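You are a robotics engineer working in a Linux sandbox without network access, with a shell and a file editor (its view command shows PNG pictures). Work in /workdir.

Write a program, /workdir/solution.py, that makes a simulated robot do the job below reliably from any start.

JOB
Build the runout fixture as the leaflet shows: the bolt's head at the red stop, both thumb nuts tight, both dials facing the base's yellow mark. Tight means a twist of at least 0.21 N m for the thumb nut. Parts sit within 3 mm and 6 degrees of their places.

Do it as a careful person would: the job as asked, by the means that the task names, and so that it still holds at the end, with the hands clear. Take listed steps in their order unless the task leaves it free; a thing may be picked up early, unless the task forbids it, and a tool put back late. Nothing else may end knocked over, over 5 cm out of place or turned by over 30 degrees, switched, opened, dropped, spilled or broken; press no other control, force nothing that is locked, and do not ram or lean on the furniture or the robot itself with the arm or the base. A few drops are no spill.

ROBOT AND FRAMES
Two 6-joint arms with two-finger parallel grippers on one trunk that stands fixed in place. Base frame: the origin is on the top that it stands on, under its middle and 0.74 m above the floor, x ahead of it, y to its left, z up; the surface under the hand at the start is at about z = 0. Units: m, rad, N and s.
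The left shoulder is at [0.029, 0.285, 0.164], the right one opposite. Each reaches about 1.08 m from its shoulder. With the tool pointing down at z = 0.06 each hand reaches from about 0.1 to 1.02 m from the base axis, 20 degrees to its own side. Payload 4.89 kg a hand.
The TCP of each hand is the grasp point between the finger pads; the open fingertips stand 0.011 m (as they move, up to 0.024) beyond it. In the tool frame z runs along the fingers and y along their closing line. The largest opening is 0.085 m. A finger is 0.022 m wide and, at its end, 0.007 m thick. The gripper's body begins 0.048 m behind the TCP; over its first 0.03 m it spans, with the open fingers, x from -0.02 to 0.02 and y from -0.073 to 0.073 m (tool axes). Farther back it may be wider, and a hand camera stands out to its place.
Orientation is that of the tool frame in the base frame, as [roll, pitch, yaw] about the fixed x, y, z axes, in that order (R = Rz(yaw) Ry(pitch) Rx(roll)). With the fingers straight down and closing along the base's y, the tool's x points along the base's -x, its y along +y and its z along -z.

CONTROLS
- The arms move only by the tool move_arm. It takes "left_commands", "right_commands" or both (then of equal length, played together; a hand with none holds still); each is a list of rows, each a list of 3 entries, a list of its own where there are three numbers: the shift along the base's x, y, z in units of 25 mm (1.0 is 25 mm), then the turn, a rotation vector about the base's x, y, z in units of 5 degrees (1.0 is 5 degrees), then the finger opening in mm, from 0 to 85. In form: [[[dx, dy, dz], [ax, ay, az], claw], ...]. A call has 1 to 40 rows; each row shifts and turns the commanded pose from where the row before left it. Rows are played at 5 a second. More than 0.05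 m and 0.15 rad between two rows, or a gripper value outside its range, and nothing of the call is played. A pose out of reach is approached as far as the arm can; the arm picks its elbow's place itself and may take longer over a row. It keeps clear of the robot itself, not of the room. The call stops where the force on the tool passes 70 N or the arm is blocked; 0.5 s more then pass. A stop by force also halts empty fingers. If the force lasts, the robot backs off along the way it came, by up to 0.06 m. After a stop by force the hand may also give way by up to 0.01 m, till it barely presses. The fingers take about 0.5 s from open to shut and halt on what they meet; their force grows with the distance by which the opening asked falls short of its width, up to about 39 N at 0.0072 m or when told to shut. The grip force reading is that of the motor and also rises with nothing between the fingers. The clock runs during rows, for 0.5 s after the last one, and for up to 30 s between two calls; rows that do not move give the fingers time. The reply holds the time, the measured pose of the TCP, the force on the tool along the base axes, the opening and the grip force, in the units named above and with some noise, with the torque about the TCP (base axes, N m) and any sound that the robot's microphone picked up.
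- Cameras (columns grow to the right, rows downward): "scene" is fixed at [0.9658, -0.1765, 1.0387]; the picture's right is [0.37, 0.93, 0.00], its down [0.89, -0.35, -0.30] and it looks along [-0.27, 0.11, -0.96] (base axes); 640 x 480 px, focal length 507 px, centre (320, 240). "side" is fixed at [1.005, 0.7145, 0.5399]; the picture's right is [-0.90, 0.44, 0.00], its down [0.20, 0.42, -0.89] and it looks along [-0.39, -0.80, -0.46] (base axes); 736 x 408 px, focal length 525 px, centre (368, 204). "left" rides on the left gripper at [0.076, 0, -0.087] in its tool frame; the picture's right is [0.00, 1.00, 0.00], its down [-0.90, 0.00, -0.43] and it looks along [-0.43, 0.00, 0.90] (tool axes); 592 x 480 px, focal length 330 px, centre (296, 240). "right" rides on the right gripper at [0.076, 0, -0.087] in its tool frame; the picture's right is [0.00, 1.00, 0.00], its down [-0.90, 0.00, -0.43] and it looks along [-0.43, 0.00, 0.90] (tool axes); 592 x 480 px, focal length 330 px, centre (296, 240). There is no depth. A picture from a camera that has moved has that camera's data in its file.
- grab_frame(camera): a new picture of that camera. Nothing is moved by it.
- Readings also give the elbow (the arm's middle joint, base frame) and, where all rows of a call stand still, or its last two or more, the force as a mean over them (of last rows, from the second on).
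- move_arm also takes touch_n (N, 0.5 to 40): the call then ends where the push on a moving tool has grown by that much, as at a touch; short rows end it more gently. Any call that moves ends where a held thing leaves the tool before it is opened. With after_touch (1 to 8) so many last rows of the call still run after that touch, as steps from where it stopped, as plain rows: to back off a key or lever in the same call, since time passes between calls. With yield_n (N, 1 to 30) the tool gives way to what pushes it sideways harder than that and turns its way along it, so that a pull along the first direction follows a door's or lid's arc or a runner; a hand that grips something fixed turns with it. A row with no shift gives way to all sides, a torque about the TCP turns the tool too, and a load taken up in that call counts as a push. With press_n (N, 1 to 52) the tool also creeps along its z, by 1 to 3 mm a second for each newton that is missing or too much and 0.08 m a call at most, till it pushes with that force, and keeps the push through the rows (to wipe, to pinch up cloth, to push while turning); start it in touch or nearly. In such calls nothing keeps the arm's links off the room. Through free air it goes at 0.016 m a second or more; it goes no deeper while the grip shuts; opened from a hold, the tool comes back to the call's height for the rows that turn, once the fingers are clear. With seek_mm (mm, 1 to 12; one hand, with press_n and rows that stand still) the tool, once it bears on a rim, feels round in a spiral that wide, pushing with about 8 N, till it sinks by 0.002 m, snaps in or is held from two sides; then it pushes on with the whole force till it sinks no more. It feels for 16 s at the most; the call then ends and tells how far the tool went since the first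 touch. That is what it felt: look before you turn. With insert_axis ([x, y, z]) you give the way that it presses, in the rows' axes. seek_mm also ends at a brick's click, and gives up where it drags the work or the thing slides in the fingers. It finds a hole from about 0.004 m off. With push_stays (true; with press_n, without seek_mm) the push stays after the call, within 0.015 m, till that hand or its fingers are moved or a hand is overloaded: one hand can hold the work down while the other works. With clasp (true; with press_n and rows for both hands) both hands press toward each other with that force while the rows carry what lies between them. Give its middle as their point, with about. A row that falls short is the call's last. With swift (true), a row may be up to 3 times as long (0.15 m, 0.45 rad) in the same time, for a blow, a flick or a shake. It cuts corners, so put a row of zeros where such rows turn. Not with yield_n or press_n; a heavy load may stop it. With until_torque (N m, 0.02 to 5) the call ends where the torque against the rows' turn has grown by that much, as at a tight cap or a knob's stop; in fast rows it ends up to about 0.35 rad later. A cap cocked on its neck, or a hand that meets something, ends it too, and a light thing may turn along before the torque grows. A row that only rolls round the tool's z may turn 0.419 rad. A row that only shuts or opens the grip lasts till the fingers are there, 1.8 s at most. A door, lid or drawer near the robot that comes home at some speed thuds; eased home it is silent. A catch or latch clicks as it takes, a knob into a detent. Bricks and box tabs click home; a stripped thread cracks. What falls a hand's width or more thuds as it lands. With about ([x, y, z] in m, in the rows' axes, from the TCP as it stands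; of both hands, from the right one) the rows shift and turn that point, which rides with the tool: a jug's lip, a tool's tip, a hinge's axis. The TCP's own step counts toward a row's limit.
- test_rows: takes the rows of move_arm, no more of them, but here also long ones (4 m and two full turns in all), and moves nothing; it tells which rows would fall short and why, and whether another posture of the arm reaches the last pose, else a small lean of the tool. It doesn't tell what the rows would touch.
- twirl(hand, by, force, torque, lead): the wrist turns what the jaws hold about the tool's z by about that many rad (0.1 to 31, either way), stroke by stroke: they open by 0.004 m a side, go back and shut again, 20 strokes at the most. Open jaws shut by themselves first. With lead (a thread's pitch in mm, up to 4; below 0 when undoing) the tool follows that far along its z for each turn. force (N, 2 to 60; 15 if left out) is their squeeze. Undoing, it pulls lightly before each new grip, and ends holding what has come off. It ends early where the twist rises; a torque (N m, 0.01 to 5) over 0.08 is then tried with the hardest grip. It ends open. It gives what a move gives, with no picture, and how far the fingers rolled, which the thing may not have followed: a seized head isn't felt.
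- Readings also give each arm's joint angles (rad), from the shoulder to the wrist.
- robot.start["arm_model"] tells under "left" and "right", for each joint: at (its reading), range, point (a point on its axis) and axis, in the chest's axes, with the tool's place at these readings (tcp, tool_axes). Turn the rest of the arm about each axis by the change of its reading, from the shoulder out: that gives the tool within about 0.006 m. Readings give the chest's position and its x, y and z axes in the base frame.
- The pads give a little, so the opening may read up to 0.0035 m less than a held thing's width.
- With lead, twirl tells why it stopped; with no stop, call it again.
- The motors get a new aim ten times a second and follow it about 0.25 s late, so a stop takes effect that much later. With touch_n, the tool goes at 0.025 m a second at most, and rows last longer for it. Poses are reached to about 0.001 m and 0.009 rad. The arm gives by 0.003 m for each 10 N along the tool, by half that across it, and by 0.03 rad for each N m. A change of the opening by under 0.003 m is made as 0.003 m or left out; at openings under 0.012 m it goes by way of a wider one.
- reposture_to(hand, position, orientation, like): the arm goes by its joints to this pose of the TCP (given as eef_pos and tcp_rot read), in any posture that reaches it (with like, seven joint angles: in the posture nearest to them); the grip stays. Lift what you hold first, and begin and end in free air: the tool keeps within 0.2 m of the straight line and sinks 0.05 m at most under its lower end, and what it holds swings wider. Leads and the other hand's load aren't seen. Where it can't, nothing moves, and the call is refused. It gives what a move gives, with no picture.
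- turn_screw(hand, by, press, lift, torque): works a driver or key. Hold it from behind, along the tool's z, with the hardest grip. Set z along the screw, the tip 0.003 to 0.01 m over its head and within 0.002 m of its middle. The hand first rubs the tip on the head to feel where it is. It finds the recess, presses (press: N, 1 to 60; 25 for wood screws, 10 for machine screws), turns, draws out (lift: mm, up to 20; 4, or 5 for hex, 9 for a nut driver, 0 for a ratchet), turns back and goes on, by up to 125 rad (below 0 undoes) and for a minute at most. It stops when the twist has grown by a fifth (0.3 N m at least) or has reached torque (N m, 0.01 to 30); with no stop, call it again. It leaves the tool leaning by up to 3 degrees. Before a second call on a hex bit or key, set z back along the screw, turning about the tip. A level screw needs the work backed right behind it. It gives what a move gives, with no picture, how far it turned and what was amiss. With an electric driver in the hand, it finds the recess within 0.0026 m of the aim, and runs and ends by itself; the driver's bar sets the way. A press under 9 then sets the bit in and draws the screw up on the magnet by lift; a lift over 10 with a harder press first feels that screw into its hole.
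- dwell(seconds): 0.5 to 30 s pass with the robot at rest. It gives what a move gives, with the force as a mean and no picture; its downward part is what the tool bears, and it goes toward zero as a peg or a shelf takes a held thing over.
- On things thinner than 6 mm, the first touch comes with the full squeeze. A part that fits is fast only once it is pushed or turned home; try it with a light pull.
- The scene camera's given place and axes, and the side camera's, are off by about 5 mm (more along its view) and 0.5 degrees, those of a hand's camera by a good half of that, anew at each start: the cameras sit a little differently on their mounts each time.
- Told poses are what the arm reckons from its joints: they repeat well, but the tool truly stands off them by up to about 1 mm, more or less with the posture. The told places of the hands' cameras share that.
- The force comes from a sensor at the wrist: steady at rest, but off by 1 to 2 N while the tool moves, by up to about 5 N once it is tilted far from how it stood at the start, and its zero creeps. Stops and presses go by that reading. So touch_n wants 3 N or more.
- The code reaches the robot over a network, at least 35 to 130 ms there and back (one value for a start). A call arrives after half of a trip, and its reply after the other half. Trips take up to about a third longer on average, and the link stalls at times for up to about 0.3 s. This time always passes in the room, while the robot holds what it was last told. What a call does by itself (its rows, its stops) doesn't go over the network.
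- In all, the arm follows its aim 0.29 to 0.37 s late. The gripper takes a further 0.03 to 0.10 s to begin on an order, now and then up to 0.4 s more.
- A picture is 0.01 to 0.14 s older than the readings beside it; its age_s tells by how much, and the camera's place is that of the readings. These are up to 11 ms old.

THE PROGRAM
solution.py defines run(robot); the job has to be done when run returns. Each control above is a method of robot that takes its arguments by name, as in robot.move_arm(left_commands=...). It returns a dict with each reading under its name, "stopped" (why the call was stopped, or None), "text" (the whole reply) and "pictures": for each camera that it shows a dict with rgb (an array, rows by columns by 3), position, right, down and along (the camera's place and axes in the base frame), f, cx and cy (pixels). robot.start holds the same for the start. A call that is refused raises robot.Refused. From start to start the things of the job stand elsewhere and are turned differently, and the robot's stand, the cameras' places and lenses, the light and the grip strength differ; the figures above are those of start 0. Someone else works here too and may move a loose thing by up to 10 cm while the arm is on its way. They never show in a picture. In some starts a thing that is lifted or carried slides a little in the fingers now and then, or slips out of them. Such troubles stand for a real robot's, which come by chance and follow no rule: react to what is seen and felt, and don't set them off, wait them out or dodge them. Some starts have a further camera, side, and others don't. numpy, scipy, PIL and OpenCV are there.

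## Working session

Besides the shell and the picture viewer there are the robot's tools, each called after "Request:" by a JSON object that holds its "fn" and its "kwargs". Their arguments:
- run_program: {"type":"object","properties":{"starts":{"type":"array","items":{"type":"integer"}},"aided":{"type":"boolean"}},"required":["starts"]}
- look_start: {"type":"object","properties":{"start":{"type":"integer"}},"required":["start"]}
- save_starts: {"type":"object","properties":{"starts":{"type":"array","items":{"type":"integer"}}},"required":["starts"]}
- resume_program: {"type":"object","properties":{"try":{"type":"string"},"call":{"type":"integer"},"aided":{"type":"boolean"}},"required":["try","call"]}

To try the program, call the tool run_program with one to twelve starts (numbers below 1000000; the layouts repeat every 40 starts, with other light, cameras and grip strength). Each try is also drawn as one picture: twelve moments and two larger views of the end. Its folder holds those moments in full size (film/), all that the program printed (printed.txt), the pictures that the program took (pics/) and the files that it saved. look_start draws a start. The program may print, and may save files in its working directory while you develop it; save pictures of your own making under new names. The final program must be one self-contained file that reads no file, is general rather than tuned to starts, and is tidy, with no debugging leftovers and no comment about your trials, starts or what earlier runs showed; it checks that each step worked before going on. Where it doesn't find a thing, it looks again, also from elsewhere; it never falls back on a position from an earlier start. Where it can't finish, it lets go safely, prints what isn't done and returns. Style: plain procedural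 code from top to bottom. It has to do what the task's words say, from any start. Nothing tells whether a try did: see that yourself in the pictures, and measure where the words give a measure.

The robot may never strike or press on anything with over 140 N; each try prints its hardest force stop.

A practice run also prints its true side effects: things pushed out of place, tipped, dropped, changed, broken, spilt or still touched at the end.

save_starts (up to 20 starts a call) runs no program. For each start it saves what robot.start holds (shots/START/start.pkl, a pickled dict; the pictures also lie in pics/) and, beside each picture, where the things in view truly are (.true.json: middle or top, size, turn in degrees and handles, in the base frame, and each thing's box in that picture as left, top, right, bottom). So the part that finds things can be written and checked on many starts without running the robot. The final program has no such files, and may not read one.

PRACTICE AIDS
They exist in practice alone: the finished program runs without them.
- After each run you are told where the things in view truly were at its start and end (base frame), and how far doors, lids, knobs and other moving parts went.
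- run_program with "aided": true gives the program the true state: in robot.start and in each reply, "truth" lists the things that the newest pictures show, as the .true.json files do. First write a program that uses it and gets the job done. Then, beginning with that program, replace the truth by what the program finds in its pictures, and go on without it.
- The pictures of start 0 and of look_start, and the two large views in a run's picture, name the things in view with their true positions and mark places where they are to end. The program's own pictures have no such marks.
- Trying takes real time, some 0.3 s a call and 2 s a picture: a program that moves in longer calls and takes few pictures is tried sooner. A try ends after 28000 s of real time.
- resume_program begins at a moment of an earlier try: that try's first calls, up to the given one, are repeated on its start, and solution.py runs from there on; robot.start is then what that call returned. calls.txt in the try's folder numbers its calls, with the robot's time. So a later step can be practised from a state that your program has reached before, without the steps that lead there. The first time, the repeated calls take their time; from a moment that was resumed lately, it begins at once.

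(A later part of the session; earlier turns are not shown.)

```bash
cd /workdir && cat src/a_head.py src/b_geom.py src/c_parts.py
```

```text
"""Builds the runout fixture: dowels, risers, vee blocks, stop, bolt, columns, bridge, washers, thumb nuts, dials.

Every part is a small solid model. The hand cameras find a part by fitting its edges in several pictures, a height map
of the bench decides how it can be gripped and carried, and every step is checked by feel and by sight.
Lengths are in metres, except in the tables of shapes, which are in millimetres.
"""
from functools import lru_cache
from types import SimpleNamespace as Record

import cv2
import numpy as np
from scipy.spatial import cKDTree
from scipy.spatial.transform import Rotation

MM = 0.001
EYE = np.eye(4)
X, Y, Z = np.eye(3)


class Trouble(Exception):
    """A step did not work and may be tried again."""


class Stuck(Exception):
    """The job cannot be finished."""


# ---------------------------------------------------------------- frames and solids

def frame(at=(0, 0, 0), turn=(0, 0, 0)):
    """A 4x4 pose from a position and a rotation vector."""
    pose = np.eye(4)
    pose[:3, :3] = Rotation.from_rotvec(turn).as_matrix()
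    pose[:3, 3] = at
    return pose


def shift(x, y, z):
    """A shift in millimetres."""
    return frame(np.array([x, y, z]) * MM)


def spin(axis, degrees):
    return frame(turn=np.radians(degrees) * np.asarray(axis, float))


def moved(pose, by=(0, 0, 0), turn=(0, 0, 0)):
    """The pose turned about its own origin and shifted, both along the outer axes."""
    result = frame(pose[:3, 3] + by, turn)
    result[:3, :3] = result[:3, :3] @ pose[:3, :3]
    return result


def gap(start, end):
    """The shift and the rotation vector that lead from one pose to another."""
    return end[:3, 3] - start[:3, 3], Rotation.from_matrix(end[:3, :3] @ start[:3, :3].T).as_rotvec()


def apply(pose, points):
    return points @ pose[:3, :3].T + pose[:3, 3]


def inverse(pose):
    return np.linalg.inv(pose)


def norm(vectors):
    return np.linalg.norm(vectors, axis=-1)


def unit(vectors):
    return vectors / (norm(vectors)[..., None] + 1e-12)


def degrees_between(a, b):
    return np.degrees(np.arccos(np.clip(unit(a) @ unit(b), -1, 1)))


def steps(low, high, most):
    return np.linspace(low, high, int(np.ceil((high - low) / most)) + 1)


def lattice(*axes):
    return np.stack(np.meshgrid(*axes, indexing="ij"), -1).reshape(-1, len(axes))


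def rectangle(length, width, x=0, y=0):
    return np.array([[1, -1], [1, 1], [-1, 1], [-1, -1]]) * [length / 2, width / 2] + [x, y]


def circle(diameter, x=0, y=0, sides=24):
    angle = np.arange(sides) * 2 * np.pi / sides
    return np.c_[np.cos(angle), np.sin(angle)] * diameter * 0.502 + [x, y]


def edge_samples(a, b, one, other, smooth, pitch):
    """Points along an edge; each row holds place, direction, the two face normals and whether it is rounded."""
    count = max(1, round(norm(b - a) / pitch))
    points = a + (np.arange(count)[:, None] + 0.5) / count * (b - a)
    return np.c_[points * MM, np.tile(np.r_[unit(b - a), one, other, smooth], (count, 1))]


def placed_edges(edges, place):
    turned = edges[:, 3:12].reshape(-1, 3) @ place[:3, :3].T
    return np.c_[apply(place, edges[:, :3]), turned.reshape(-1, 9), edges[:, 12]]


def prism(outline, low, high, place=EYE, pitch=2.5, skin=1.5):
    """A convex solid: an anticlockwise outline drawn along z. With many sides it counts as round."""
    outline = np.asarray(outline, float)
    foot, top = (np.c_[outline, np.full(len(outline), z)] for z in (low, high))
    sides = unit(np.cross(np.roll(foot, -1, 0) - foot, Z))
    edges, points = [], []
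    for i, side in enumerate(sides):
        j = (i + 1) % len(sides)
        edges += [edge_samples(foot[i], foot[j], side, -Z, 0, pitch), edge_samples(top[i], top[j], side, Z, 0, pitch),
                  edge_samples(foot[j], top[j], side, sides[j], len(sides) > 8, pitch)]
        length = norm(foot[j] - foot[i])
        wall = lattice(steps(0, length, skin), steps(0, high - low, skin))
        points.append(foot[i] + wall[:, :1] / length * (foot[j] - foot[i]) + wall[:, 1:] * Z)
    offsets = (sides * foot).sum(1)
    cap = lattice(*(steps(a, b, skin) for a, b in zip(outline.min(0), outline.max(0))), [low, high])
    points.append(cap[(cap @ sides.T <= offsets + 1e-6).all(1)])
    normals = np.vstack([sides, Z, -Z]) @ place[:3, :3].T
    return Record(normals=normals, offsets=np.r_[offsets, high, -low] * MM + normals @ place[:3, 3],
                  edges=placed_edges(np.vstack(edges), place), skin=apply(place, np.vstack(points) * MM),
                  corners=apply(place, np.vstack([foot, top]) * MM))


def block(xs, ys, zs, **options):
    return prism(rectangle(abs(xs[1] - xs[0]), abs(ys[1] - ys[0]), np.mean(xs), np.mean(ys)), *sorted(zs), **options)


def mark(outline, z, facing=1, place=EYE, pitch=2.5):
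    """The rim of a hole or a label on a flat face."""
    points = np.c_[outline, np.full(len(outline), z)]
    edges = [edge_samples(a, b, facing * Z, facing * Z, 0, pitch) for a, b in zip(points, np.roll(points, -1, 0))]
    return placed_edges(np.vstack(edges), place)


def depth_in(solid, points):
    return (solid.offsets - points @ solid.normals.T).min(-1)


def shape(solids, marks=()):
    """Solids joined into one model, without the edges that lie in the joints."""
    edges = list(marks)
    for solid in solids:
        own = solid.edges
        keep = np.ones(len(own), bool)
        for other in solids:
            if other is not solid:
                for side in (-1, 1):
                    keep &= depth_in(other, own[:, :3] + side * 0.2 * MM * unit(own[:, 6:9] - own[:, 9:12])) < 0
        edges.append(own[keep])
    skin = np.vstack([solid.skin for solid in solids])
    return Record(solids=solids, edges=np.vstack(edges), skin=skin, radius=norm(skin).max(),
                  corners=np.vstack([solid.corners for solid in solids]))


def screened(points, eye, solids):
    """Which of the points are hidden from the eye by one of the solids."""
    hidden = np.zeros(len(points), bool)
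    for solid in solids:
        near = solid.offsets - 0.25 * MM - points @ solid.normals.T
        far = solid.offsets - 0.25 * MM - solid.normals @ eye
        crossing = near / (near - far + 1e-12)
        enter = np.where(near < 0, np.where(far < 0, 2, crossing), 0).max(1)
        leave = np.where(far < 0, crossing, 1).min(1)
        hidden |= enter < leave
    return hidden


# ---------------------------------------------------------------- the kit

ALONG_X = spin(Y, 90) @ spin(Z, 90)
ALONG_Y = spin(X, -90)
MAT_TOP, BASE_TOP = 10, 30


def rod(diameter, low, high, x=0, y=0, place=EYE, **options):
    return prism(circle(diameter, x, y, 24 if diameter > 15 else 16), low, high, place, **options)


def holes(diameter, places, z, facing=1):
    return [mark(circle(diameter, x, y, 24 if diameter > 15 else 16), z, facing) for x, y in places]


def through_holes(diameter, places, half):
    return holes(diameter, places, half) + holes(diameter, places, -half, -1)


def ring(outer, inner, height):
    return shape([rod(outer, 0, height)], holes(inner, [(0, 0)], height))


PAIR = [(0, -20), (0, 20)]
BASE = shape([block((-45, 45), (-155, 155), (MAT_TOP, BASE_TOP))],
             holes(13.4, [(20, 62), (-20, 62), (20, -62), (-20, -62), (0, -100)], BASE_TOP)
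             + [mark(rectangle(21.6, 21.6, 0, y), BASE_TOP) for y in (-130, 130)])
DOWEL = shape([rod(12, -15.7, 15.7), rod(9.6, -17, 17)])
RISER = shape([block((-15, 15), (-32, 32), (-6, 6))], through_holes(13.7, PAIR, 6))
VEE = shape([prism([(0, -14), (32, -14), (32, 14), (14.5, 14), (0, -0.5)], -15, 15, ALONG_X),
             prism([(0, -14), (0, -0.5), (-14.5, 14), (-32, 14), (-32, -14)], -15, 15, ALONG_X)],
            holes(13.7, PAIR, -14, -1))
VEE.edges = VEE.edges[(abs(VEE.edges[:, 3]) < 0.9) | (abs(VEE.edges[:, 1]) > MM)]
VEE.edges[(abs(VEE.edges[:, 3]) > 0.9) & (abs(VEE.edges[:, 1]) < 20 * MM), 12] = 1
STOP = shape([rod(14, -20, 31.2), rod(12.4, -32, 32)])
BOLT = shape([rod(16, -75, 85, place=ALONG_Y), prism(circle(27.6, sides=6), -85, -75, ALONG_Y)])
COLUMN = shape([block((-10, 10), (-10, 10), (-55, 27)), rod(10, 27, 53.5), rod(8.4, 53.5, 55)])
BRIDGE = shape([block((-15, 15), (-145, 145), (-6, 6))],
               through_holes(11, [(0, -130), (0, 130)], 6) + through_holes(8.7, [(0, -33), (0, 33)], 6))
WASHER = shape([rod(26, -2, 2)], through_holes(11, [(0, 0)], 2))
NUT = shape([rod(28, -3, 8), rod(18, -8, -3)], through_holes(11.5, [(0, 0)], 8))
DIAL = shape([rod(51.5, -9.5, 6, place=ALONG_X), rod(54, 6, 9.5, place=ALONG_X), rod(7, 25.5, 35),
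              rod(12, -31.5, -25.5), rod(8, -49.5, -31.5), rod(4, -67.5, -49.5)])
POST = ring(22, 9, 40)
LEAN = spin(Y, -28)
LEAFLET = shape([block((-3, 0), (-211, 211), (0, 303), place=LEAN)], [mark(rectangle(398, 302, 0, 151), 0, 1, LEAN @ ALONG_X)])
LEAFLET.edges = LEAFLET.edges[apply(inverse(LEAN), LEAFLET.edges[:, :3])[:, 0] > -MM]

# The mat and its holders, in the bench frame: the base's middle at table height, x toward its yellow mark.
MAT = (-73, 213), (-358, 358)
RINGS = [(x, -195) for x in (-5, 55, 115, 175)]
POSTS = [(-15, 225), (-15, 315)]
SOCKETS = [(100, 197), (170, 197)]
PEGS = [(100, 265), (170, 265)]
HOLDERS = ([(shape([block(*MAT, (0, MAT_TOP))]), EYE), (BASE, EYE)]
           + [(ring(22, 14, 10), shift(x, y, MAT_TOP)) for x, y in RINGS + [(-35, -262)]]
           + [(POST, shift(x, y, MAT_TOP)) for x, y in POSTS]
           + [(shape([block((-16, 16), (-16, 16), (0, 14))]), shift(x, y, MAT_TOP)) for x, y in SOCKETS]
           + [(shape([rod(18, 0, 8), rod(9, 8, 12)]), shift(x, y, MAT_TOP)) for x, y in PEGS]
           + [(shape([block((-22, 22), (-6, 6), (0, 14))]), shift(105, y, MAT_TOP)) for y in (-87, 87)]
           + [(shape([block((-15, 15), (-6, 6), (0, 15))]), shift(175, y, MAT_TOP)) for y in (-48, 48)])


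def hold(place, width, across, up, cost=0):
    """A place for the pads: they close along the place's y and should cover the patch in its x and z."""
    return Record(place=place, width=width, cost=cost, patch=apply(place, lattice(steps(*across, 2), [0], steps(*up, 1)) * MM))


def kind(model, count, sure, rests, fold, flips, holds, homes=()):
    """sure: the least score of a true fit. rests: the model's axes that point up when it lies still. fold: how many
    turns about z look alike (24: round). flips: whether it is the same upside down. homes: its places in holders."""
    turns = [spin(Z, 360 * k / fold) for k in range(fold)]
    return Record(model=model, count=count, sure=sure, rests=rests, round=fold == 24, turns=turns, holds=holds,
                  homes=homes, alike=turns + [spin(Y, 180) @ turn for turn in turns if flips])


CROSS = spin(Z, 90)
KINDS = {
    "bridge": kind(BRIDGE, 1, 0.4, [Z], 2, True, [hold(CROSS, 30, (-11, 11), (-5, 6))], [shift(105, 0, 24)]),
    "bolt": kind(BOLT, 1, 0.3, [Z], 1, True, [hold(CROSS, 16, (-11, 11), (-6, 6))], [shift(175, 0, 26)]),
    "column": kind(COLUMN, 2, 0.3, [Z, X], 4, False, [hold(EYE, 20, (-10, 10), (3, 27))],
                   [shift(x, y, 65) for x, y in SOCKETS]),
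    "stop": kind(STOP, 1, 0.35, [Z, X], 24, False, [hold(EYE, 14, (0, 0), (12, 32))], [shift(-35, -262, 42)]),
    "washer": kind(WASHER, 2, 0.38, [Z], 24, True, [hold(EYE, 26, (0, 0), (-3.5, 2))], [shift(x, y, 20) for x, y in PEGS]),
    "dial": kind(DIAL, 2, 0.26, [X, -X], 1, False, [hold(CROSS, 19, (-11, 11), (-4, 24)), hold(EYE, 8, (-5, 5), (-50, -36), 1.5)]
                 + [hold(spin(X, turn), 54, (-9, 9), (-2, 2), abs(turn) / 100) for turn in range(-45, 46, 15)],
                 [shift(x, y, 81.5) @ spin(Z, yaw) for x, y in POSTS for yaw in range(0, 180, 15)]),
    "riser": kind(RISER, 2, 0.4, [Z, X], 2, True, [hold(CROSS, 30, (-11, 11), (-3.5, 6)), hold(EYE, 64, (-11, 11), (-3.5, 6))]),
    "vee": kind(VEE, 2, 0.33, [Z, X, -Z, Y], 2, False, [hold(CROSS, 30, (-11, 11), (-10, 0)), hold(EYE, 64, (-11, 11), (-6, 12))]),
    "nut": kind(NUT, 2, 0.36, [Z, X, -Z], 24, False, [hold(EYE, 28, (0, 0), (-3, 8))]),
    "dowel": kind(DOWEL, 4, 0.27, [Z, X], 24, True, [hold(EYE, 12, (0, 0), (1, 16))], [shift(x, y, 27) for x, y in RINGS]),
}
LOOK_ALIKE = {"vee": [spin(Y, turn) for turn in (-20, 20, 90, 180, 270)],
              "nut": [spin(Y, 180), spin(Y, 180) @ shift(0, 0, -5)],
              "dial": [spin(X, turn) for turn in range(6, 360, 6)] + [spin(a, turn) for a in (Y, Z) for turn in (-12, 12)]}
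```

```bash
cd /workdir && cat src/d_see.py src/e_find.py
```

```text
# ---------------------------------------------------------------- fitting models to pictures

def make_view(picture, pose, blinds=()):
    """A picture with its camera pose, its colour slopes and the solids of the hand that block the sight."""
    image = cv2.GaussianBlur(picture["rgb"].astype(np.float32), (0, 0), 0.6)
    level = cv2.GaussianBlur(image.mean(2), (0, 0), 4)[..., None] + 25
    view = Record(rgb=picture["rgb"], pose=pose, f=picture["f"], centre=np.array([picture["cx"], picture["cy"]]) - 0.5,
                  slopes=[cv2.Sobel(image, -1, *order, scale=1 / 8) / level for order in ((1, 0), (0, 1))],
                  open=np.zeros(image.shape[:2], np.uint8))
    view.open[4:-4, 4:-4] = 1
    for outline in blinds:
        cv2.fillConvexPoly(view.open, cv2.convexHull(np.int32(view.f * outline + view.centre)), 0)
    return view


def project(view, points):
    local = (points - view.pose[:3, 3]) @ view.pose[:3, :3]
    return view.f * local[..., :2] / np.maximum(local[..., 2:], 0.01) + view.centre


def pixel_values(image, pixels):
    column, row = np.moveaxis(np.rint(pixels).astype(int), -1, 0)
    return image[np.clip(row, 0, image.shape[0] - 1), np.clip(column, 0, image.shape[1] - 1)]


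def visible_edges(view, model, pose, others=()):
    """The model's edge points that the camera can see, in the outer frame."""
    eye = apply(inverse(pose), view.pose[:3, 3])
    edges = model.edges
    ray = unit(eye - edges[:, :3])
    one, other = (ray * edges[:, 6:9]).sum(1), (ray * edges[:, 9:12]).sum(1)
    edges = edges[np.where(edges[:, 12] > 0, one * other < 0, np.maximum(one, other) > 0.05)]
    edges = placed_edges(edges[~screened(edges[:, :3], eye, model.solids)], pose)
    edges = edges[pixel_values(view.open, project(view, edges[:, :3])) > 0]
    for thing in others:
        back = inverse(thing.pose)
        edges = edges[~screened(apply(back, edges[:, :3]), apply(back, view.pose[:3, 3]), thing.model.solids)]
    return edges


def match_edges(view, edges, reach):
    """For each edge point: how its pixel moves across the edge per metre, how far off the nearest picture edge is,
    and how clear that is (0 to 1)."""
    points = edges[:, :3]
    pixels = project(view, points)
    along = unit(project(view, points + 0.1 * MM * edges[:, 3:6]) - pixels)
    across = along[:, ::-1] * [1, -1]
    offsets = np.arange(-np.ceil(4 * reach) - 1, np.ceil(4 * reach) + 2) / 2
    probes = (pixels[:, None] + offsets[:, None] * across[:, None]).astype(np.float32)
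    right, down = (cv2.remap(slope, probes, None, cv2.INTER_CUBIC) for slope in view.slopes)
    strength = (norm(right * across[:, None, :1] + down * across[:, None, 1:])
                - 0.8 * norm(right * along[:, None, :1] + down * along[:, None, 1:]))
    middle = np.maximum(strength[:, 1:-1], 0)
    peaks = (middle >= strength[:, :-2]) & (middle > strength[:, 2:])
    worth = peaks * middle / (middle + 0.08) * np.exp(-0.5 * (offsets[1:-1] / reach) ** 2)
    best = worth.argmax(1)
    a, b, c = (strength[np.arange(len(best)), best + k] for k in range(3))
    miss = offsets[best + 1] + 0.5 * np.clip(0.5 * (a - c) / (a - 2 * b + c - 1e-9), -1, 1)
    depth = (points - view.pose[:3, 3]) @ view.pose[:3, 2]
    pull = np.c_[view.f * across, -(across * (pixels - view.centre)).sum(1)] / depth[:, None]
    return pull @ view.pose[:3, :3].T, miss, worth.max(1)


def robust_step(rows, misses, worth, reach, stiffness):
    """The least-squares step that explains the misses, with far-off matches counting little."""
    step = np.zeros(rows.shape[1])
    for _ in range(4):
        weighted = rows.T * worth / (1 + (2 * (misses - rows @ step) / reach) ** 2)
        step = np.linalg.solve(weighted @ rows + np.diag(stiffness), weighted @ misses)
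    return step


def fit(model, pose, views, others=(), reaches=(4, 3, 2, 1.5, 1, 1), freedom=np.eye(6)):
    """Moves the model onto the pictures' edges, along the given mixtures of shift and turn.
    Returns the pose and a score from 0 to 1."""
    score = 0
    for reach in reaches:
        matches = []
        for view in views:
            edges = visible_edges(view, model, pose, others)
            if len(edges):
                pull, miss, worth = match_edges(view, edges, reach)
                matches.append(np.c_[pull, np.cross(edges[:, :3] - pose[:3, 3], pull), miss, worth])
        if not matches:
            return pose, 0
        matches = np.vstack(matches)
        stiffness = freedom ** 2 @ np.repeat([1, model.radius ** 2], 3) / (1.5 * MM) ** 2
        step = robust_step(matches[:, :6] @ freedom.T, matches[:, 6], matches[:, 7], reach, stiffness) @ freedom
        pose = moved(pose, step[:3], step[3:])
        score = matches[:, 7].sum() / (len(matches) + 10)
    return pose, score


def snapshot(view, model, pose, others):
    """A model made of the edges that this picture shows clearly, just where it shows them."""
    edges = visible_edges(view, model, pose, others)
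    if len(edges):
        pull, miss, worth = match_edges(view, edges, 2)
        edges[:, :3] += pull * (miss / (pull ** 2).sum(1))[:, None]
        edges[:, 6:] = np.r_[-view.pose[:3, 2], -view.pose[:3, 2], 0]
        edges = edges[worth > 0.25]
    return Record(edges=placed_edges(edges, inverse(pose)), solids=[], radius=model.radius)


def calibrate(views, tools, mount, base):
    """Fits the camera's place on the hand and the base's place, given the tool poses of views of the base."""
    for reach in (10, 8, 6, 4, 3, 2, 1.5, 1, 1):
        matches = []
        for view, tool in zip(views, tools):
            view.pose = tool @ mount
            edges = visible_edges(view, BASE, base)
            edges = edges[edges[:, 2] > base[2, 3] + (BASE_TOP - 0.5) * MM]
            pull, miss, worth = match_edges(view, edges, reach)
            camera = [-part @ tool[:3, :3] for part in (pull, np.cross(edges[:, :3] - view.pose[:3, 3], pull))]
            matches.append(np.c_[np.hstack(camera), pull, np.cross(edges[:, :3] - base[:3, 3], pull)[:, 2], miss, worth])
        matches = np.vstack(matches)
        step = robust_step(matches[:, :10], matches[:, 10], matches[:, 11], reach, np.full(10, 1e3))
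        mount, base = moved(mount, step[:3], step[3:6]), moved(base, step[6:9], step[9] * Z)
    return mount, base, matches[:, 11].mean()


# ---------------------------------------------------------------- searching for models

CELL = 2.5 * MM
BINS = 8


def edge_pixels(view, known):
    """Rays through the picture's edge points that the known things do not explain, rays through points a little
    farther along those edges, and their clearness."""
    explained = 1 - view.open
    for other in known:
        column, row = np.rint(project(view, visible_edges(view, other.model, other.pose)[:, :3])).astype(int).T
        explained[row, column] = 1
        if other.model is LEAFLET:
            cv2.fillConvexPoly(explained, cv2.convexHull(np.int32(project(view, apply(other.pose, LEAFLET.corners)))), 1)
    explained = cv2.dilate(explained, np.ones((5, 5), np.uint8))
    right, down = view.slopes
    xx, xy, yy = (cv2.GaussianBlur((a * b).sum(2), (0, 0), 0.7) for a, b in ((right, right), (right, down), (down, down)))
    strength = np.hypot(xx - yy, 2 * xy) ** 0.5
    row, column = np.nonzero((strength > 0.025) & (explained == 0))
    angle = np.arctan2(2 * xy[row, column], (xx - yy)[row, column]) / 2
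    pixels, across, strength_here = np.c_[column, row], np.c_[np.cos(angle), np.sin(angle)], strength[row, column]
    ridge = strength_here >= np.maximum(pixel_values(strength, pixels + across), pixel_values(strength, pixels - across))
    rays = [np.c_[(p[ridge] - view.centre) / view.f, np.ones(ridge.sum())] @ view.pose[:3, :3].T
            for p in (pixels, pixels + across[:, ::-1] * [1, -1])]
    return rays[0], rays[1], (strength_here / (strength_here + 0.08))[ridge]


def direction_bin(vectors):
    return np.arctan2(vectors[:, 1], vectors[:, 0]) / np.pi * BINS


def edge_volume(views, low, high, top, known=()):
    """For each height, direction and place: how well the pictures agree on a level edge there (0 to 255)."""
    size = np.ceil((high - low) / CELL).astype(int)
    cells = lattice(*map(np.arange, size)) * CELL + low
    rays = [edge_pixels(view, known) for view in views]
    volume = np.zeros((int(top / CELL) + 1, BINS, *size), np.uint8)
    for layer in range(len(volume)):
        total, seen = np.zeros((*size, BINS), np.float32), np.full(len(cells), 0.5, np.float32)
        for view, (first, second, worth) in zip(views, rays):
            eye = view.pose[:3, 3]
            here, ahead = (eye[:2] + (layer * CELL - eye[2]) * ray[:, :2] / ray[:, 2:] for ray in (first, second))
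            index = np.rint((here - low) / CELL).astype(int)
            inside = ((index >= 0) & (index < size)).all(1) & (first[:, 2] < 0)
            direction = np.floor(direction_bin(ahead - here)[inside]).astype(int)
            votes = np.zeros_like(total)
            for turn in (0, 1):
                np.maximum.at(votes, (*index[inside].T, (direction + turn) % BINS), worth[inside])
            total += votes + cv2.dilate(votes, np.ones((3, 3), np.uint8))
            seen += pixel_values(view.open, project(view, np.c_[cells, np.full(len(cells), layer * CELL)]))
        volume[layer] = np.moveaxis(total * 127 / seen.reshape(*size, 1), 2, 0)
    return volume


def template(model, pose):
    """The volume's cells, from the model's middle, where its edges show from above."""
    edges = placed_edges(model.edges, pose)
    one, other = edges[:, 8], edges[:, 11]
    edges = edges[np.where(edges[:, 12] > 0, one * other < 0, np.maximum(one, other) > 0.3) & (abs(edges[:, 5]) < 0.75)]
    back = inverse(pose)
    edges = edges[~screened(apply(back, edges[:, :3]), apply(back, Z), model.solids)]
    edges = edges[::len(edges) // 60 + 1]
    return np.rint([edges[:, 2] / CELL, direction_bin(edges[:, 3:5]), *edges[:, :2].T / CELL]).astype(int)


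def search(model, attitudes, volume, low, count):
    """The best places for the model in any of the attitudes (poses that fix its turn and height)."""
    rim = int(model.radius / CELL) + 2
    size = volume.shape[2:]
    windows = np.lib.stride_tricks.sliding_window_view(np.pad(volume, [(0, 0), (0, 0), (rim, rim), (rim, rim)]), size, (2, 3))
    best, choice = np.zeros(size, np.float32), np.zeros(size, int)
    for number, attitude in enumerate(attitudes):
        layer, direction, x, y = template(model, attitude)
        keep = layer < len(volume)
        score = windows[layer[keep], direction[keep] % BINS, x[keep] + rim, y[keep] + rim].sum(0, np.uint16)
        score = score * np.float32(1 / (keep.sum() + 4))
        choice[score > best] = number
        np.maximum(best, score, out=best)
    peaks = np.argwhere(best == cv2.dilate(best, np.ones((5, 5), np.uint8)))
    peaks = peaks[np.argsort(-best[tuple(peaks.T)])[:count]]
    return [moved(attitudes[choice[tuple(peak)]], np.r_[low + peak * CELL, 0]) for peak in peaks]


# ---------------------------------------------------------------- telling what lies where

FLAT = np.eye(6)[[0, 1, 5]]
TABLE_LOW, TABLE_HIGH = np.array([-0.26, -0.52]), np.array([0.30, 0.52])


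def thing(name, model, pose, state):
    """state: fixed (not a part), loose, held, or set (in its final place)."""
    return Record(name=name, model=model, pose=pose, state=state)


def near(things, point, reach, but=None):
    return [t for t in things if t is not but and t.state != "held" and norm(t.pose[:3, 3] - point) < reach + t.model.radius]


def views_of(views, point, most=7):
    showing = [view for view in views if pixel_values(view.open, project(view, point))]
    return sorted(showing, key=lambda view: norm(view.pose[:3, 3] - point))[:most]


def turn_between(start, end):
    axis = np.cross(start, end)
    return np.radians(degrees_between(start, end)) * (unit(axis) if norm(axis) > 1e-6 else Y)


def resting(model, pose, floor):
    """The pose moved up or down till the model's lowest point is at the floor's height."""
    return moved(pose, (floor * MM - apply(pose, model.corners)[:, 2].min()) * Z)


def attitudes(sort, rest, tilts, floors):
    """The ways in which a part can lie on floors of these heights with that axis up, level or leaning."""
    poses = []
    for tilt in tilts if sort.model.radius < 0.08 else (0,):
        ways = 1 if not tilt else 2 if sort.round else round(0.4 * tilt)
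        for way in range(ways):
            lean = spin(Y, tilt) @ spin(Z, 360 * way / ways) @ frame(turn=turn_between(rest, Z))
            step = 360 if sort.round and lean[2, 2] ** 2 > 0.99 else min(15, 0.4 / sort.model.radius)
            poses += [resting(sort.model, spin(Z, yaw) @ lean, floor) for yaw in np.arange(0, 360, step) for floor in floors]
    return poses


def levelled(sort, pose):
    """The nearest pose in which the part sits in a holder or lies flat, or None."""
    for home in sort.homes:
        if norm(home[:3, 3] - pose[:3, 3]) < 4 * MM and abs(pose[2, 2]) > 0.95:
            pose = moved(pose, turn=turn_between(pose[:3, 2], np.sign(pose[2, 2]) * Z))
            return moved(pose, (home[2, 3] - pose[2, 3]) * Z)
    ups = [pose[:3, :3] @ turn[:3, :3] @ rest for rest in sort.rests for turn in sort.alike]
    if sort.round and len(sort.rests) > 1:
        ups.append(unit(Z - pose[2, 2] * pose[:3, 2]))
    up = max(ups, key=lambda axis: axis[2])
    pose = moved(pose, turn=turn_between(up, Z))
    flat = min((resting(sort.model, pose, floor) for floor in (0, MAT_TOP, BASE_TOP)), key=lambda p: abs(p[2, 3] - pose[2, 3]))
    return flat if degrees_between(up, Z) < 20 and abs(flat[2, 3] - pose[2, 3]) < 3 * MM else None


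def dial_side(pose, views):
    """Above zero where the views say that the dial's printed face is where the pose has it, below zero where not."""
    votes = 0
    disc = np.vstack([circle(diameter, sides=60) for diameter in range(4, 44, 2)]) * MM
    for view in views:
        facing = unit(view.pose[:3, 3] - pose[:3, 3]) @ pose[:3, 0]
        pixels = project(view, apply(pose, np.c_[np.full(len(disc), np.sign(facing) * 9.5 * MM), disc]))
        if abs(facing) > 0.4 and pixel_values(view.open, pixels).mean() > 0.9:
            colours = pixel_values(cv2.GaussianBlur(view.rgb, (0, 0), 0.8), pixels).astype(float)
            red = (colours[:, 0] - colours[:, 1]) / (colours.mean(1) + 25)
            needle = np.clip((np.percentile(red, 99.5) - np.median(red)) / 0.035 - 1, -1, 2)
            votes += facing * (needle + np.clip((np.median(colours) - 170) / 100, -0.7, 0.7))
    return votes


def fit_part(name, pose, views, things, reaches=(4, 3, 2, 1.5, 1, 1)):
    """Fits a part near a guess; a level pose is taken where it explains the pictures about as well as a leaning one."""
    sort = KINDS[name]
    views = views_of(views, pose[:3, 3])
    others = [t for t in near(things, pose[:3, 3], sort.model.radius + 0.04) if t.model is not HOLDERS[0][0]]
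    pose, score = fit(sort.model, pose, views, others, reaches)
    for _ in range(2 if score > sort.sure - 0.08 and name in LOOK_ALIKE else 0):
        rivals = sorted((pose @ other for other in LOOK_ALIKE[name]), key=lambda p: -fit(sort.model, p, views, (), (2,))[1])
        pose, score = max([(pose, score)] + [fit(sort.model, rival, views, others, reaches) for rival in rivals[:5]],
                          key=lambda found: found[1])
    if name == "dial" and dial_side(pose, views) < 0:
        pose, score = fit(sort.model, pose @ spin(Z, 180), views, others)
    flat = levelled(sort, pose)
    if flat is not None:
        flat, flat_score = fit(sort.model, flat, views, others, reaches, FLAT)
        if flat_score > score - 0.05:
            pose, score = flat, max(score, flat_score)
    if sort.round and abs(pose[2, 2]) < 0.9999:
        level = unit(np.cross(Z, pose[:3, 2]))
        pose[:3, :2] = np.c_[np.cross(level, pose[:3, 2]), level]
    return pose, score


def overlaps(name, pose, things):
    """Whether a part at this pose would reach into the table or into a known thing, its own holder aside."""
    sort = KINDS[name]
    points = apply(pose, sort.model.skin[::7])
    at_home = any(norm(home[:3, 3] - pose[:3, 3]) < 3 * MM for home in sort.homes)
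    inside = points[:, 2] < -3 * MM
    for other in near(things, pose[:3, 3], sort.model.radius):
        if other.state != "fixed" or not at_home:
            local = apply(inverse(other.pose), points)
            for solid in other.model.solids:
                inside |= depth_in(solid, local) > (-MM if other.model is LEAFLET else 1.5 * MM)
            if other.state != "fixed" and norm(other.pose[:3, 3] - pose[:3, 3]) < 8 * MM:
                return True
    return inside.mean() > 0.04


def others_than(job, part):
    return [t for t in job.things if t is not part]


def forget(job, part, why):
    """Strikes a part off the map, so that it is looked for again."""
    job.things = others_than(job, part)
    job.lost_at = part.pose[:3, 3]
    return Trouble(f"the {part.name} {why}")


def missing(job, name):
    return KINDS[name].count - sum(t.name == name for t in job.things)


def accept(job, guesses, views, surer):
    """Adds the guesses that fit best as loose parts, while parts of their kind are missing."""
    fits = [(name, *fit_part(name, pose, views, job.things)) for name, pose in guesses if not overlaps(name, pose, job.things)]
    for name, pose, score in sorted(fits, key=lambda found: KINDS[found[0]].sure - found[2]):
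        if score > KINDS[name].sure + surer and missing(job, name) and not overlaps(name, pose, job.things):
            job.things.append(thing(name, KINDS[name].model, pose, "loose"))


def identify(job, views, low=TABLE_LOW, high=TABLE_HIGH, floors=(0, MAT_TOP)):
    """Looks in the views for the parts whose place is not known: in their holders first, then anywhere."""
    accept(job, [(name, home) for name, sort in KINDS.items() if missing(job, name) for home in sort.homes], views, 0.06)
    for tilts, surer in ((0,), 0.08), ((0, 15, 30, 45), 0):
        wanted = [name for name in KINDS if missing(job, name)]
        if wanted:
            volume = edge_volume(views, low, high, 0.06 + max(floors) * MM, [t for t in job.things if t.state != "held"])
            accept(job, [(name, pose) for name in wanted for rest in KINDS[name].rests for pose in
                         search(KINDS[name].model, attitudes(KINDS[name], rest, tilts, floors), volume, low, 16)], views, surer)


def find_base(view):
    low, high = np.array([0.25, -0.4]), np.array([0.75, 0.4])
    volume = edge_volume([view], low, high, 0.035)
    guesses = search(BASE, [spin(Z, yaw) for yaw in range(-30, 31, 2)], volume, low, 5)
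    return max((fit(BASE, guess, [view], freedom=FLAT) for guess in guesses), key=lambda found: found[1])


def find_leaflet(views):
    low, high = np.array([-0.2, -0.15]), np.array([-0.06, 0.15])
    guesses = search(LEAFLET, [spin(Z, yaw) for yaw in range(-15, 16)], edge_volume(views, low, high, 0.1), low, 6)
    pose, _ = max((fit(LEAFLET, guess, views, freedom=FLAT) for guess in guesses), key=lambda found: found[1])
    return max((fit(LEAFLET, pose @ shift(0, y, 0), views, freedom=np.eye(6)[[0, 1, 4, 5]]) for y in range(-30, 31, 6)),
               key=lambda found: found[1])[0]


def find_clutter(views):
    """Points that fill the big, brightly coloured things beside the mat, such as cloths."""
    xs, ys, zs = steps(-0.45, 0.3, 0.01), steps(-0.8, 0.8, 0.01), steps(0.01, 0.14, 0.01)
    points = lattice(xs, ys, zs)
    border = lattice(steps(-0.05, 0.2, 0.01), [-0.38, 0.38], [0])
    colours = [cv2.cvtColor(cv2.medianBlur(view.rgb, 7), cv2.COLOR_RGB2HSV).astype(int) for view in views]
    wood = np.median(np.concatenate([pixel_values(hsv, project(view, border))[pixel_values(view.open, project(view, border)) > 0, 0]
                                     for view, hsv in zip(views, colours)]))
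    votes, seen = np.zeros((2, len(points)))
    for view, hsv in zip(views, colours):
        vivid = (abs((hsv[..., 0] - wood + 90) % 180 - 90) > 5) & (hsv[..., 1] > 85)
        pixels = project(view, points)
        seen += pixel_values(view.open, pixels)
        votes += pixel_values(view.open * vivid, pixels)
    full = (votes >= np.maximum(2, 0.7 * seen)) & (abs(points[:, 1]) > MAT[1][1] * MM - 0.05)
    full = np.logical_and.accumulate(full.reshape(len(xs), len(ys), len(zs)), 2)
    full &= cv2.morphologyEx(np.uint8(full[..., 0]), cv2.MORPH_OPEN, np.ones((5, 5), np.uint8))[..., None] > 0
    return points[full.ravel()]
```

```bash
cd /workdir && cat src/f_room.py src/g_move.py
```

```text
# ---------------------------------------------------------------- room for the hand and the arm

MAP_LOW, MAP_SIZE = np.array([-0.5, -0.85]), (950, 1700)
MARGINS = (12, 6, 3, 1)


def map_cells(points):
    index = np.clip(np.rint((points[:, :2] - MAP_LOW) / MM).astype(int), 0, np.array(MAP_SIZE) - 1)
    return index[:, 0], index[:, 1]


def room_map(job, without=None, clutter=True):
    """The height of the bench at each millimetre, with the things on it widened by each of the margins."""
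    heights = np.zeros(MAP_SIZE, np.float32)
    if clutter and len(job.clutter):
        np.maximum.at(heights, map_cells(job.clutter), job.clutter[:, 2])
        heights = cv2.dilate(heights, np.ones((11, 11), np.uint8))
    for other in job.things:
        if other is not without and other.state != "held":
            points = apply(other.pose, other.model.skin)
            np.maximum.at(heights, map_cells(points), points[:, 2].astype(np.float32))
    wide = {m: cv2.dilate(heights, cv2.getStructuringElement(cv2.MORPH_ELLIPSE if m > 1 else cv2.MORPH_RECT, (2 * m + 1,) * 2))
            for m in MARGINS}
    index = np.argwhere(wide[3][::6, ::6] > 0.03) * 6
    tops = np.c_[index * MM + MAP_LOW, wide[3][tuple(index.T)]]
    return Record(heights=wide, tops=cKDTree(np.vstack([tops, -Z])), known={})


def headroom(room, points, margin):
    """How far the points could sink before one of them touches."""
    return (points[:, 2] - room.heights[margin][map_cells(points)]).min()


def fingertip(width):
    """How far the fingertips stand beyond the TCP at this opening, in millimetres."""
    return np.sqrt(57.5 ** 2 - (width / 2 - 5.5) ** 2) - 33


@lru_cache(None)
def fingers(opening, shut):
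    """The solids that the fingers sweep between two openings (mm), in the tool frame."""
    inner, outer, tip, root = shut / 2, opening / 2, fingertip(shut), fingertip(opening)
    link = [(inner + 1, tip - 38), (7, -85), (70, -92), (max(68, outer + 32), -62), (outer + 32, tip - 45), (outer + 14, tip - 38)]
    return [solid for side in (EYE, spin(Z, 180)) for solid in (
        block((-11, 11), (inner, outer + 7), (root - 37.5, tip), place=side, skin=2.5, pitch=99),
        block((-9, 9), (inner, outer + 14), (root - 42, tip - 6), place=side, skin=3.5, pitch=99),
        prism(cv2.convexHull(np.float32(link))[:, 0], -19, 19, side @ ALONG_X, skin=5, pitch=99))]


PALM = np.vstack([solid.skin for solid in (
    prism([(22, -48), (-22, -48), (-42, -82), (42, -82)], -20, 20, ALONG_X, skin=5), rod(78, -190, -85, skin=8),
    block((-53, -30), (-14, 14), (-122, -80), skin=5), block((35, 100), (-17, 17), (-120, -78), skin=5))])


@lru_cache(None)
def hand_points(opening, shut):
    return np.vstack([PALM] + [solid.skin for solid in fingers(opening, shut)])


def joint_frames(arm, angles):
    """How each joint has moved the rest of the arm, in the bench frame."""
    frames = [inverse(arm.bench) @ arm.chest]
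    for point, axis, turn in zip(arm.points, arm.axes, angles - arm.zero):
        step = frame(turn=axis * turn)
        step[:3, 3] = point - step[:3, :3] @ point
        frames.append(frames[-1] @ step)
    return np.array(frames[1:])


def joint_lines(arm, frames):
    return (np.einsum("nij,nj->ni", frames[:, :3, :3], arm.points) + frames[:, :3, 3],
            np.einsum("nij,nj->ni", frames[:, :3, :3], arm.axes))


def solve(arm, pose):
    """The joint angles for a tool pose in the arm's usual posture, or None."""
    angles = arm.zero.copy()
    for _ in range(30):
        frames = joint_frames(arm, angles)
        tool = frames[-1] @ arm.tool
        error = np.concatenate(gap(tool, pose))
        points, axes = joint_lines(arm, frames)
        if norm(error) < 2e-3:
            angles[-1] = (angles[-1] + np.pi) % (2 * np.pi) - np.pi
            inside = (angles > arm.ranges[:, 0] + 0.1) & (angles < arm.ranges[:, 1] - 0.1)
            return angles if (inside | (norm(axes) == 0)).all() else None
        if abs(error[3:] @ axes[-1]) > 0.5:
            angles[-1] += error[3:] @ axes[-1]
            continue
        slopes = np.c_[np.cross(axes, tool[:3, 3] - points), axes]
        step = slopes @ np.linalg.solve(slopes.T @ slopes + 1e-4 * np.eye(6), error)
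        angles[:-1] = np.clip(angles + step / max(1, abs(step).max() / 0.4), *arm.ranges.T)[:-1]
        angles[-1] += step[-1] / max(1, abs(step).max() / 0.4)
    return None


def arm_clearance(arm, room, angles):
    """The least distance from the arm's links to the table and the things on it."""
    points, axes = joint_lines(arm, joint_frames(arm, angles))
    elbow = points[3] + (points[1] - points[3]) @ axes[1] * axes[1]
    wrist = points[6] + (points[5] - points[6]) @ axes[6] * axes[6]
    links = [(points[1], elbow, 0.052), (elbow, points[3], 0.06), (points[3], points[4], 0.045),
             (points[4], points[5], 0.055), (points[5], wrist, 0.055)]
    centres = np.vstack([np.linspace(a, b, 20) for a, b, _ in links])
    return (np.minimum(room.tops.query(centres)[0], centres[:, 2] - 0.03) - np.repeat([link[2] for link in links], 20)).min()


# ---------------------------------------------------------------- moving and looking

DOWN = spin(Y, 180)


def read(arm, reply):
    arm.told = frame(reply[arm.name + "_eef_pos"], Rotation.from_euler("xyz", reply[arm.name + "_tcp_rot"]).as_rotvec())
    arm.pose = inverse(arm.bench) @ arm.told
    arm.angles = np.array(reply[arm.name + "_joint angles"])
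    arm.width = reply[arm.name + "_gripper_width"] / MM
    arm.force = np.array(reply[arm.name + "_wrist_force"])
    arm.torque, arm.squeeze = np.array(reply[arm.name + "_ft_torque"]), reply[arm.name + "_grasp_force"]  # dev


def camera_pose(picture):
    return frame(picture["position"], Rotation.from_matrix(np.c_[picture["right"], picture["down"], picture["along"]]).as_rotvec())


def make_arm(start, name, side):
    """bench: the bench frame as this arm reckons it. aim: its commanded pose. mount: its camera in the tool frame."""
    model = start["arm_model"][name]
    chest = frame(start["chest position"], Rotation.from_matrix(np.transpose(start["chest axes"])).as_rotvec())
    arm = Record(name=name, side=side, bench=EYE, chest=chest, opening=85, load=None, grip=None, parked=False,
                 zero=np.array(model["at"]), ranges=np.array(model["range"]),
                 points=np.array(model["point"]), axes=np.array(model["axis"]),
                 tool=frame(model["tcp"], Rotation.from_matrix(np.transpose(model["tool_axes"])).as_rotvec()))
    read(arm, start)
    arm.aim = arm.told
    arm.mount = arm.told_mount = inverse(arm.told) @ camera_pose(start["pictures"][name])
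    return arm


def move(job, arm, poses, opening=None, stride=40, rest=0, **options):
    """Leads the tool through the poses in rows of at most `stride` mm. Returns why it stopped early, or None."""
    arm.opening = arm.opening if opening is None else opening
    arm.parked = False
    rows = []
    for pose in poses:
        by, turn = gap(arm.aim, arm.bench @ pose)
        count = int(max(norm(by) / (stride * MM), norm(turn) / 0.14)) + 1
        rows += [[(by / count / 0.025).tolist(), (np.degrees(turn) / count / 5).tolist(), float(arm.opening)]] * count
        arm.aim = arm.bench @ pose
    rows += [[[0, 0, 0], [0, 0, 0], float(arm.opening)]] * rest
    for first in range(0, len(rows), 40):
        reply = job.robot.move_arm(**{arm.name + "_commands": rows[first:first + 40]}, **options)
        read(arm, reply)
        if reply["stopped"]:
            break
    trace(job, arm, reply, rows, options)  # dev
    by, turn = gap(arm.aim, arm.told)
    adrift = reply["stopped"] or "press_n" in options or norm(by) > 4 * MM or norm(turn) > 0.03
    arm.aim = arm.told if adrift else moved(arm.aim, 0.2 * by, 0.2 * turn)
    if arm.load and arm.width < arm.grip_width - 4:
        part, arm.load = arm.load, None
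        part.pose = arm.pose @ inverse(arm.grip)
        raise forget(job, part, "slipped out of the fingers")
    return reply["stopped"]


def aimed(arm):
    return inverse(arm.bench) @ arm.aim


def carried_points(arm):
    """The hand's outline, with what it holds, in the tool frame."""
    if arm.load is None:
        return hand_points(round(arm.opening), round(arm.opening))
    return np.vstack([hand_points(round(arm.width), round(arm.width)), apply(inverse(arm.grip), arm.load.model.skin[::3])])


def travel(job, arm, target, opening=None, rest=0):
    """Goes up, across and down to a pose, just high enough to clear everything on the way."""
    for other in job.arms:
        if other is not arm and not other.parked:
            other.parked = True
            arm.parked = True
            park(job, other)
    end = solve(arm, target)
    if end is None:
        raise Trouble(f"the {arm.name} arm cannot reach there")
    room, start = room_map(job), aimed(arm)
    by = target[:3, 3] - start[:3, 3]
    count = int(max(norm(by[:2]) / 0.04, abs(end - arm.angles).max() / 0.13)) + 1
    shares = np.arange(count + 1) / count
    path = [start] + [joint_frames(arm, arm.angles + share * (end - arm.angles))[-1] @ arm.tool for share in shares[1:-1]] + [target]
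    path = [moved(pose, start[:3, 3] + share * by - pose[:3, 3]) for pose, share in zip(path, shares)]
    points = carried_points(arm)
    if opening is not None:
        points = np.vstack([points, hand_points(opening, opening)])
    safe = max(pose[2, 3] - headroom(room, apply(pose, points), 12) for pose in path) + 15 * MM
    heights = np.interp(shares, (0, 1), (max(safe, start[2, 3]), max(safe, target[2, 3])))
    path = [moved(pose, (height - pose[2, 3]) * Z) for pose, height in zip(path, heights)]
    lift = path[:1] * 2 if safe > start[2, 3] else []
    drop = [path[-1], target] if safe > target[2, 3] else []
    stopped = move(job, arm, lift + path[1:] + drop, opening, stride=45, rest=rest)
    if stopped or norm(gap(arm.pose, target)[0]) > 5 * MM:
        raise Trouble(f"the {arm.name} arm did not get there: {stopped}")


def park(job, arm):
    travel(job, arm, inverse(arm.bench) @ frame([0.33, 0.42 * arm.side, 0.36]) @ DOWN)
    arm.parked = True


def take_view(job, arm):
    picture = job.robot.grab_frame(camera=arm.name)["pictures"][arm.name]
    told = camera_pose(picture) @ inverse(arm.told_mount)
    told[:3, 3] = arm.told[:3, 3]
    corners = [apply(inverse(arm.mount), solid.corners) for solid in fingers(round(arm.width) + 2, round(arm.width))]
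    view = make_view(picture, inverse(arm.bench) @ told @ arm.mount, [c[:, :2] / np.maximum(c[:, 2:], 0.01) for c in corners])
    view.open[-50:] = 0
    view.told = told
    keep_view(job, arm, view)  # dev
    return view


def heading(pose):
    """The tool's turn about the vertical in degrees; at zero the hand camera is on the robot's side of it."""
    return np.degrees(np.arctan2(-pose[0, 1], pose[1, 1]))


def look_from(job, arm, eye, yaw, pitch=0):
    """A view with the camera at that place, or as near to it as the hand and the arm find room; None if they don't."""
    room = room_map(job)
    pose = spin(Z, yaw) @ spin(Y, pitch) @ DOWN
    pose[:3, 3] = eye - pose[:3, :3] @ arm.mount[:3, 3]
    for _ in range(8):
        pose = moved(pose, max(0, 15 * MM - headroom(room, apply(pose, carried_points(arm)), 12)) * Z)
        angles = solve(arm, pose)
        if angles is not None and arm_clearance(arm, room, angles) > 3 * MM:
            travel(job, arm, pose, rest=1)
            return take_view(job, arm)
        pose = moved(pose, 0.025 * unit(np.array([0, 0.1 * arm.side, pose[2, 3]]) - pose[:3, 3]))
    return None


def look_at_base(job, arm, looks):
    views = []
    for yaw, pitch, distance in looks:
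        ray = (spin(Z, yaw * arm.side) @ spin(Y, pitch - 15))[:3, 2]
        views.append(look_from(job, arm, BASE_TOP * MM * Z + distance * ray, yaw * arm.side, pitch))
    return [view for view in views if view]


def calibrate_arm(arm, base_views, other_views=()):
    arm.mount, arm.bench, score = calibrate(base_views, [view.told for view in base_views], arm.mount, arm.bench)
    print("calibrated", arm.name, arm.bench[:3, 3], np.concatenate(gap(arm.told_mount, arm.mount)) * 1000, score)  # dev
    arm.pose = inverse(arm.bench) @ arm.told
    for view in [*base_views, *other_views]:
        view.pose = inverse(arm.bench) @ view.told @ arm.mount
    if score < 0.45:
        raise Stuck("the base is not seen clearly")


def sweep(job, arm, aside=0):
    """Views of this arm's half of the table: outward along the back, then inward along the front."""
    looks = ([(-0.02, y, -90) for y in steps(0.13, 0.49, 0.1)] + [(-0.08, 0.42, -30), (0.08, 0.38, 30)]
             + [(0.16, y, 90) for y in steps(0.01, 0.37, 0.1)[::-1]])
    views = [look_from(job, arm, np.array([x + aside, (y + aside) * arm.side, 0.3]), yaw * arm.side) for x, y, yaw in looks]
    return [view for view in views if view]


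def survey(job):
    """Finds the base, calibrates both hand cameras on it, and finds everything else on the table."""
    views = []
    for arm in job.arms:
        if not job.things:
            for x, y in (0.45, 0), (0.42, -0.1), (0.42, 0.1), (0.52, 0):
                base, score = find_base(look_from(job, arm, np.array([x, y, 0.47]), 0, 10))
                if score > 0.4:
                    break
            else:
                raise Stuck("the base was not found")
            for each in job.arms:
                each.bench = base
            job.things = [thing("holder", model, pose, "fixed") for model, pose in HOLDERS]
            views.append(take_view(job, arm))
            leaflet = thing("leaflet", LEAFLET, find_leaflet(views), "fixed")
            job.things.append(leaflet)
        base_views = look_at_base(job, arm, [(0, 0, 0.2), (0, 28, 0.22), (-60, 10, 0.21), (-100, -20, 0.24)])
        own = sweep(job, arm)
        base_views += look_at_base(job, arm, [(100, -20, 0.24), (60, 10, 0.21)])
        calibrate_arm(arm, base_views, own + (views if arm is job.arms[0] else []))
        views += base_views + own
        leaflet.pose = find_leaflet(views[:1] + views_of(views, leaflet.pose[:3, 3] + 0.21 * Y, 4)
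                                    + views_of(views, leaflet.pose[:3, 3] - 0.21 * Y, 4))
    job.clutter = find_clutter(views)
    identify(job, views)
```

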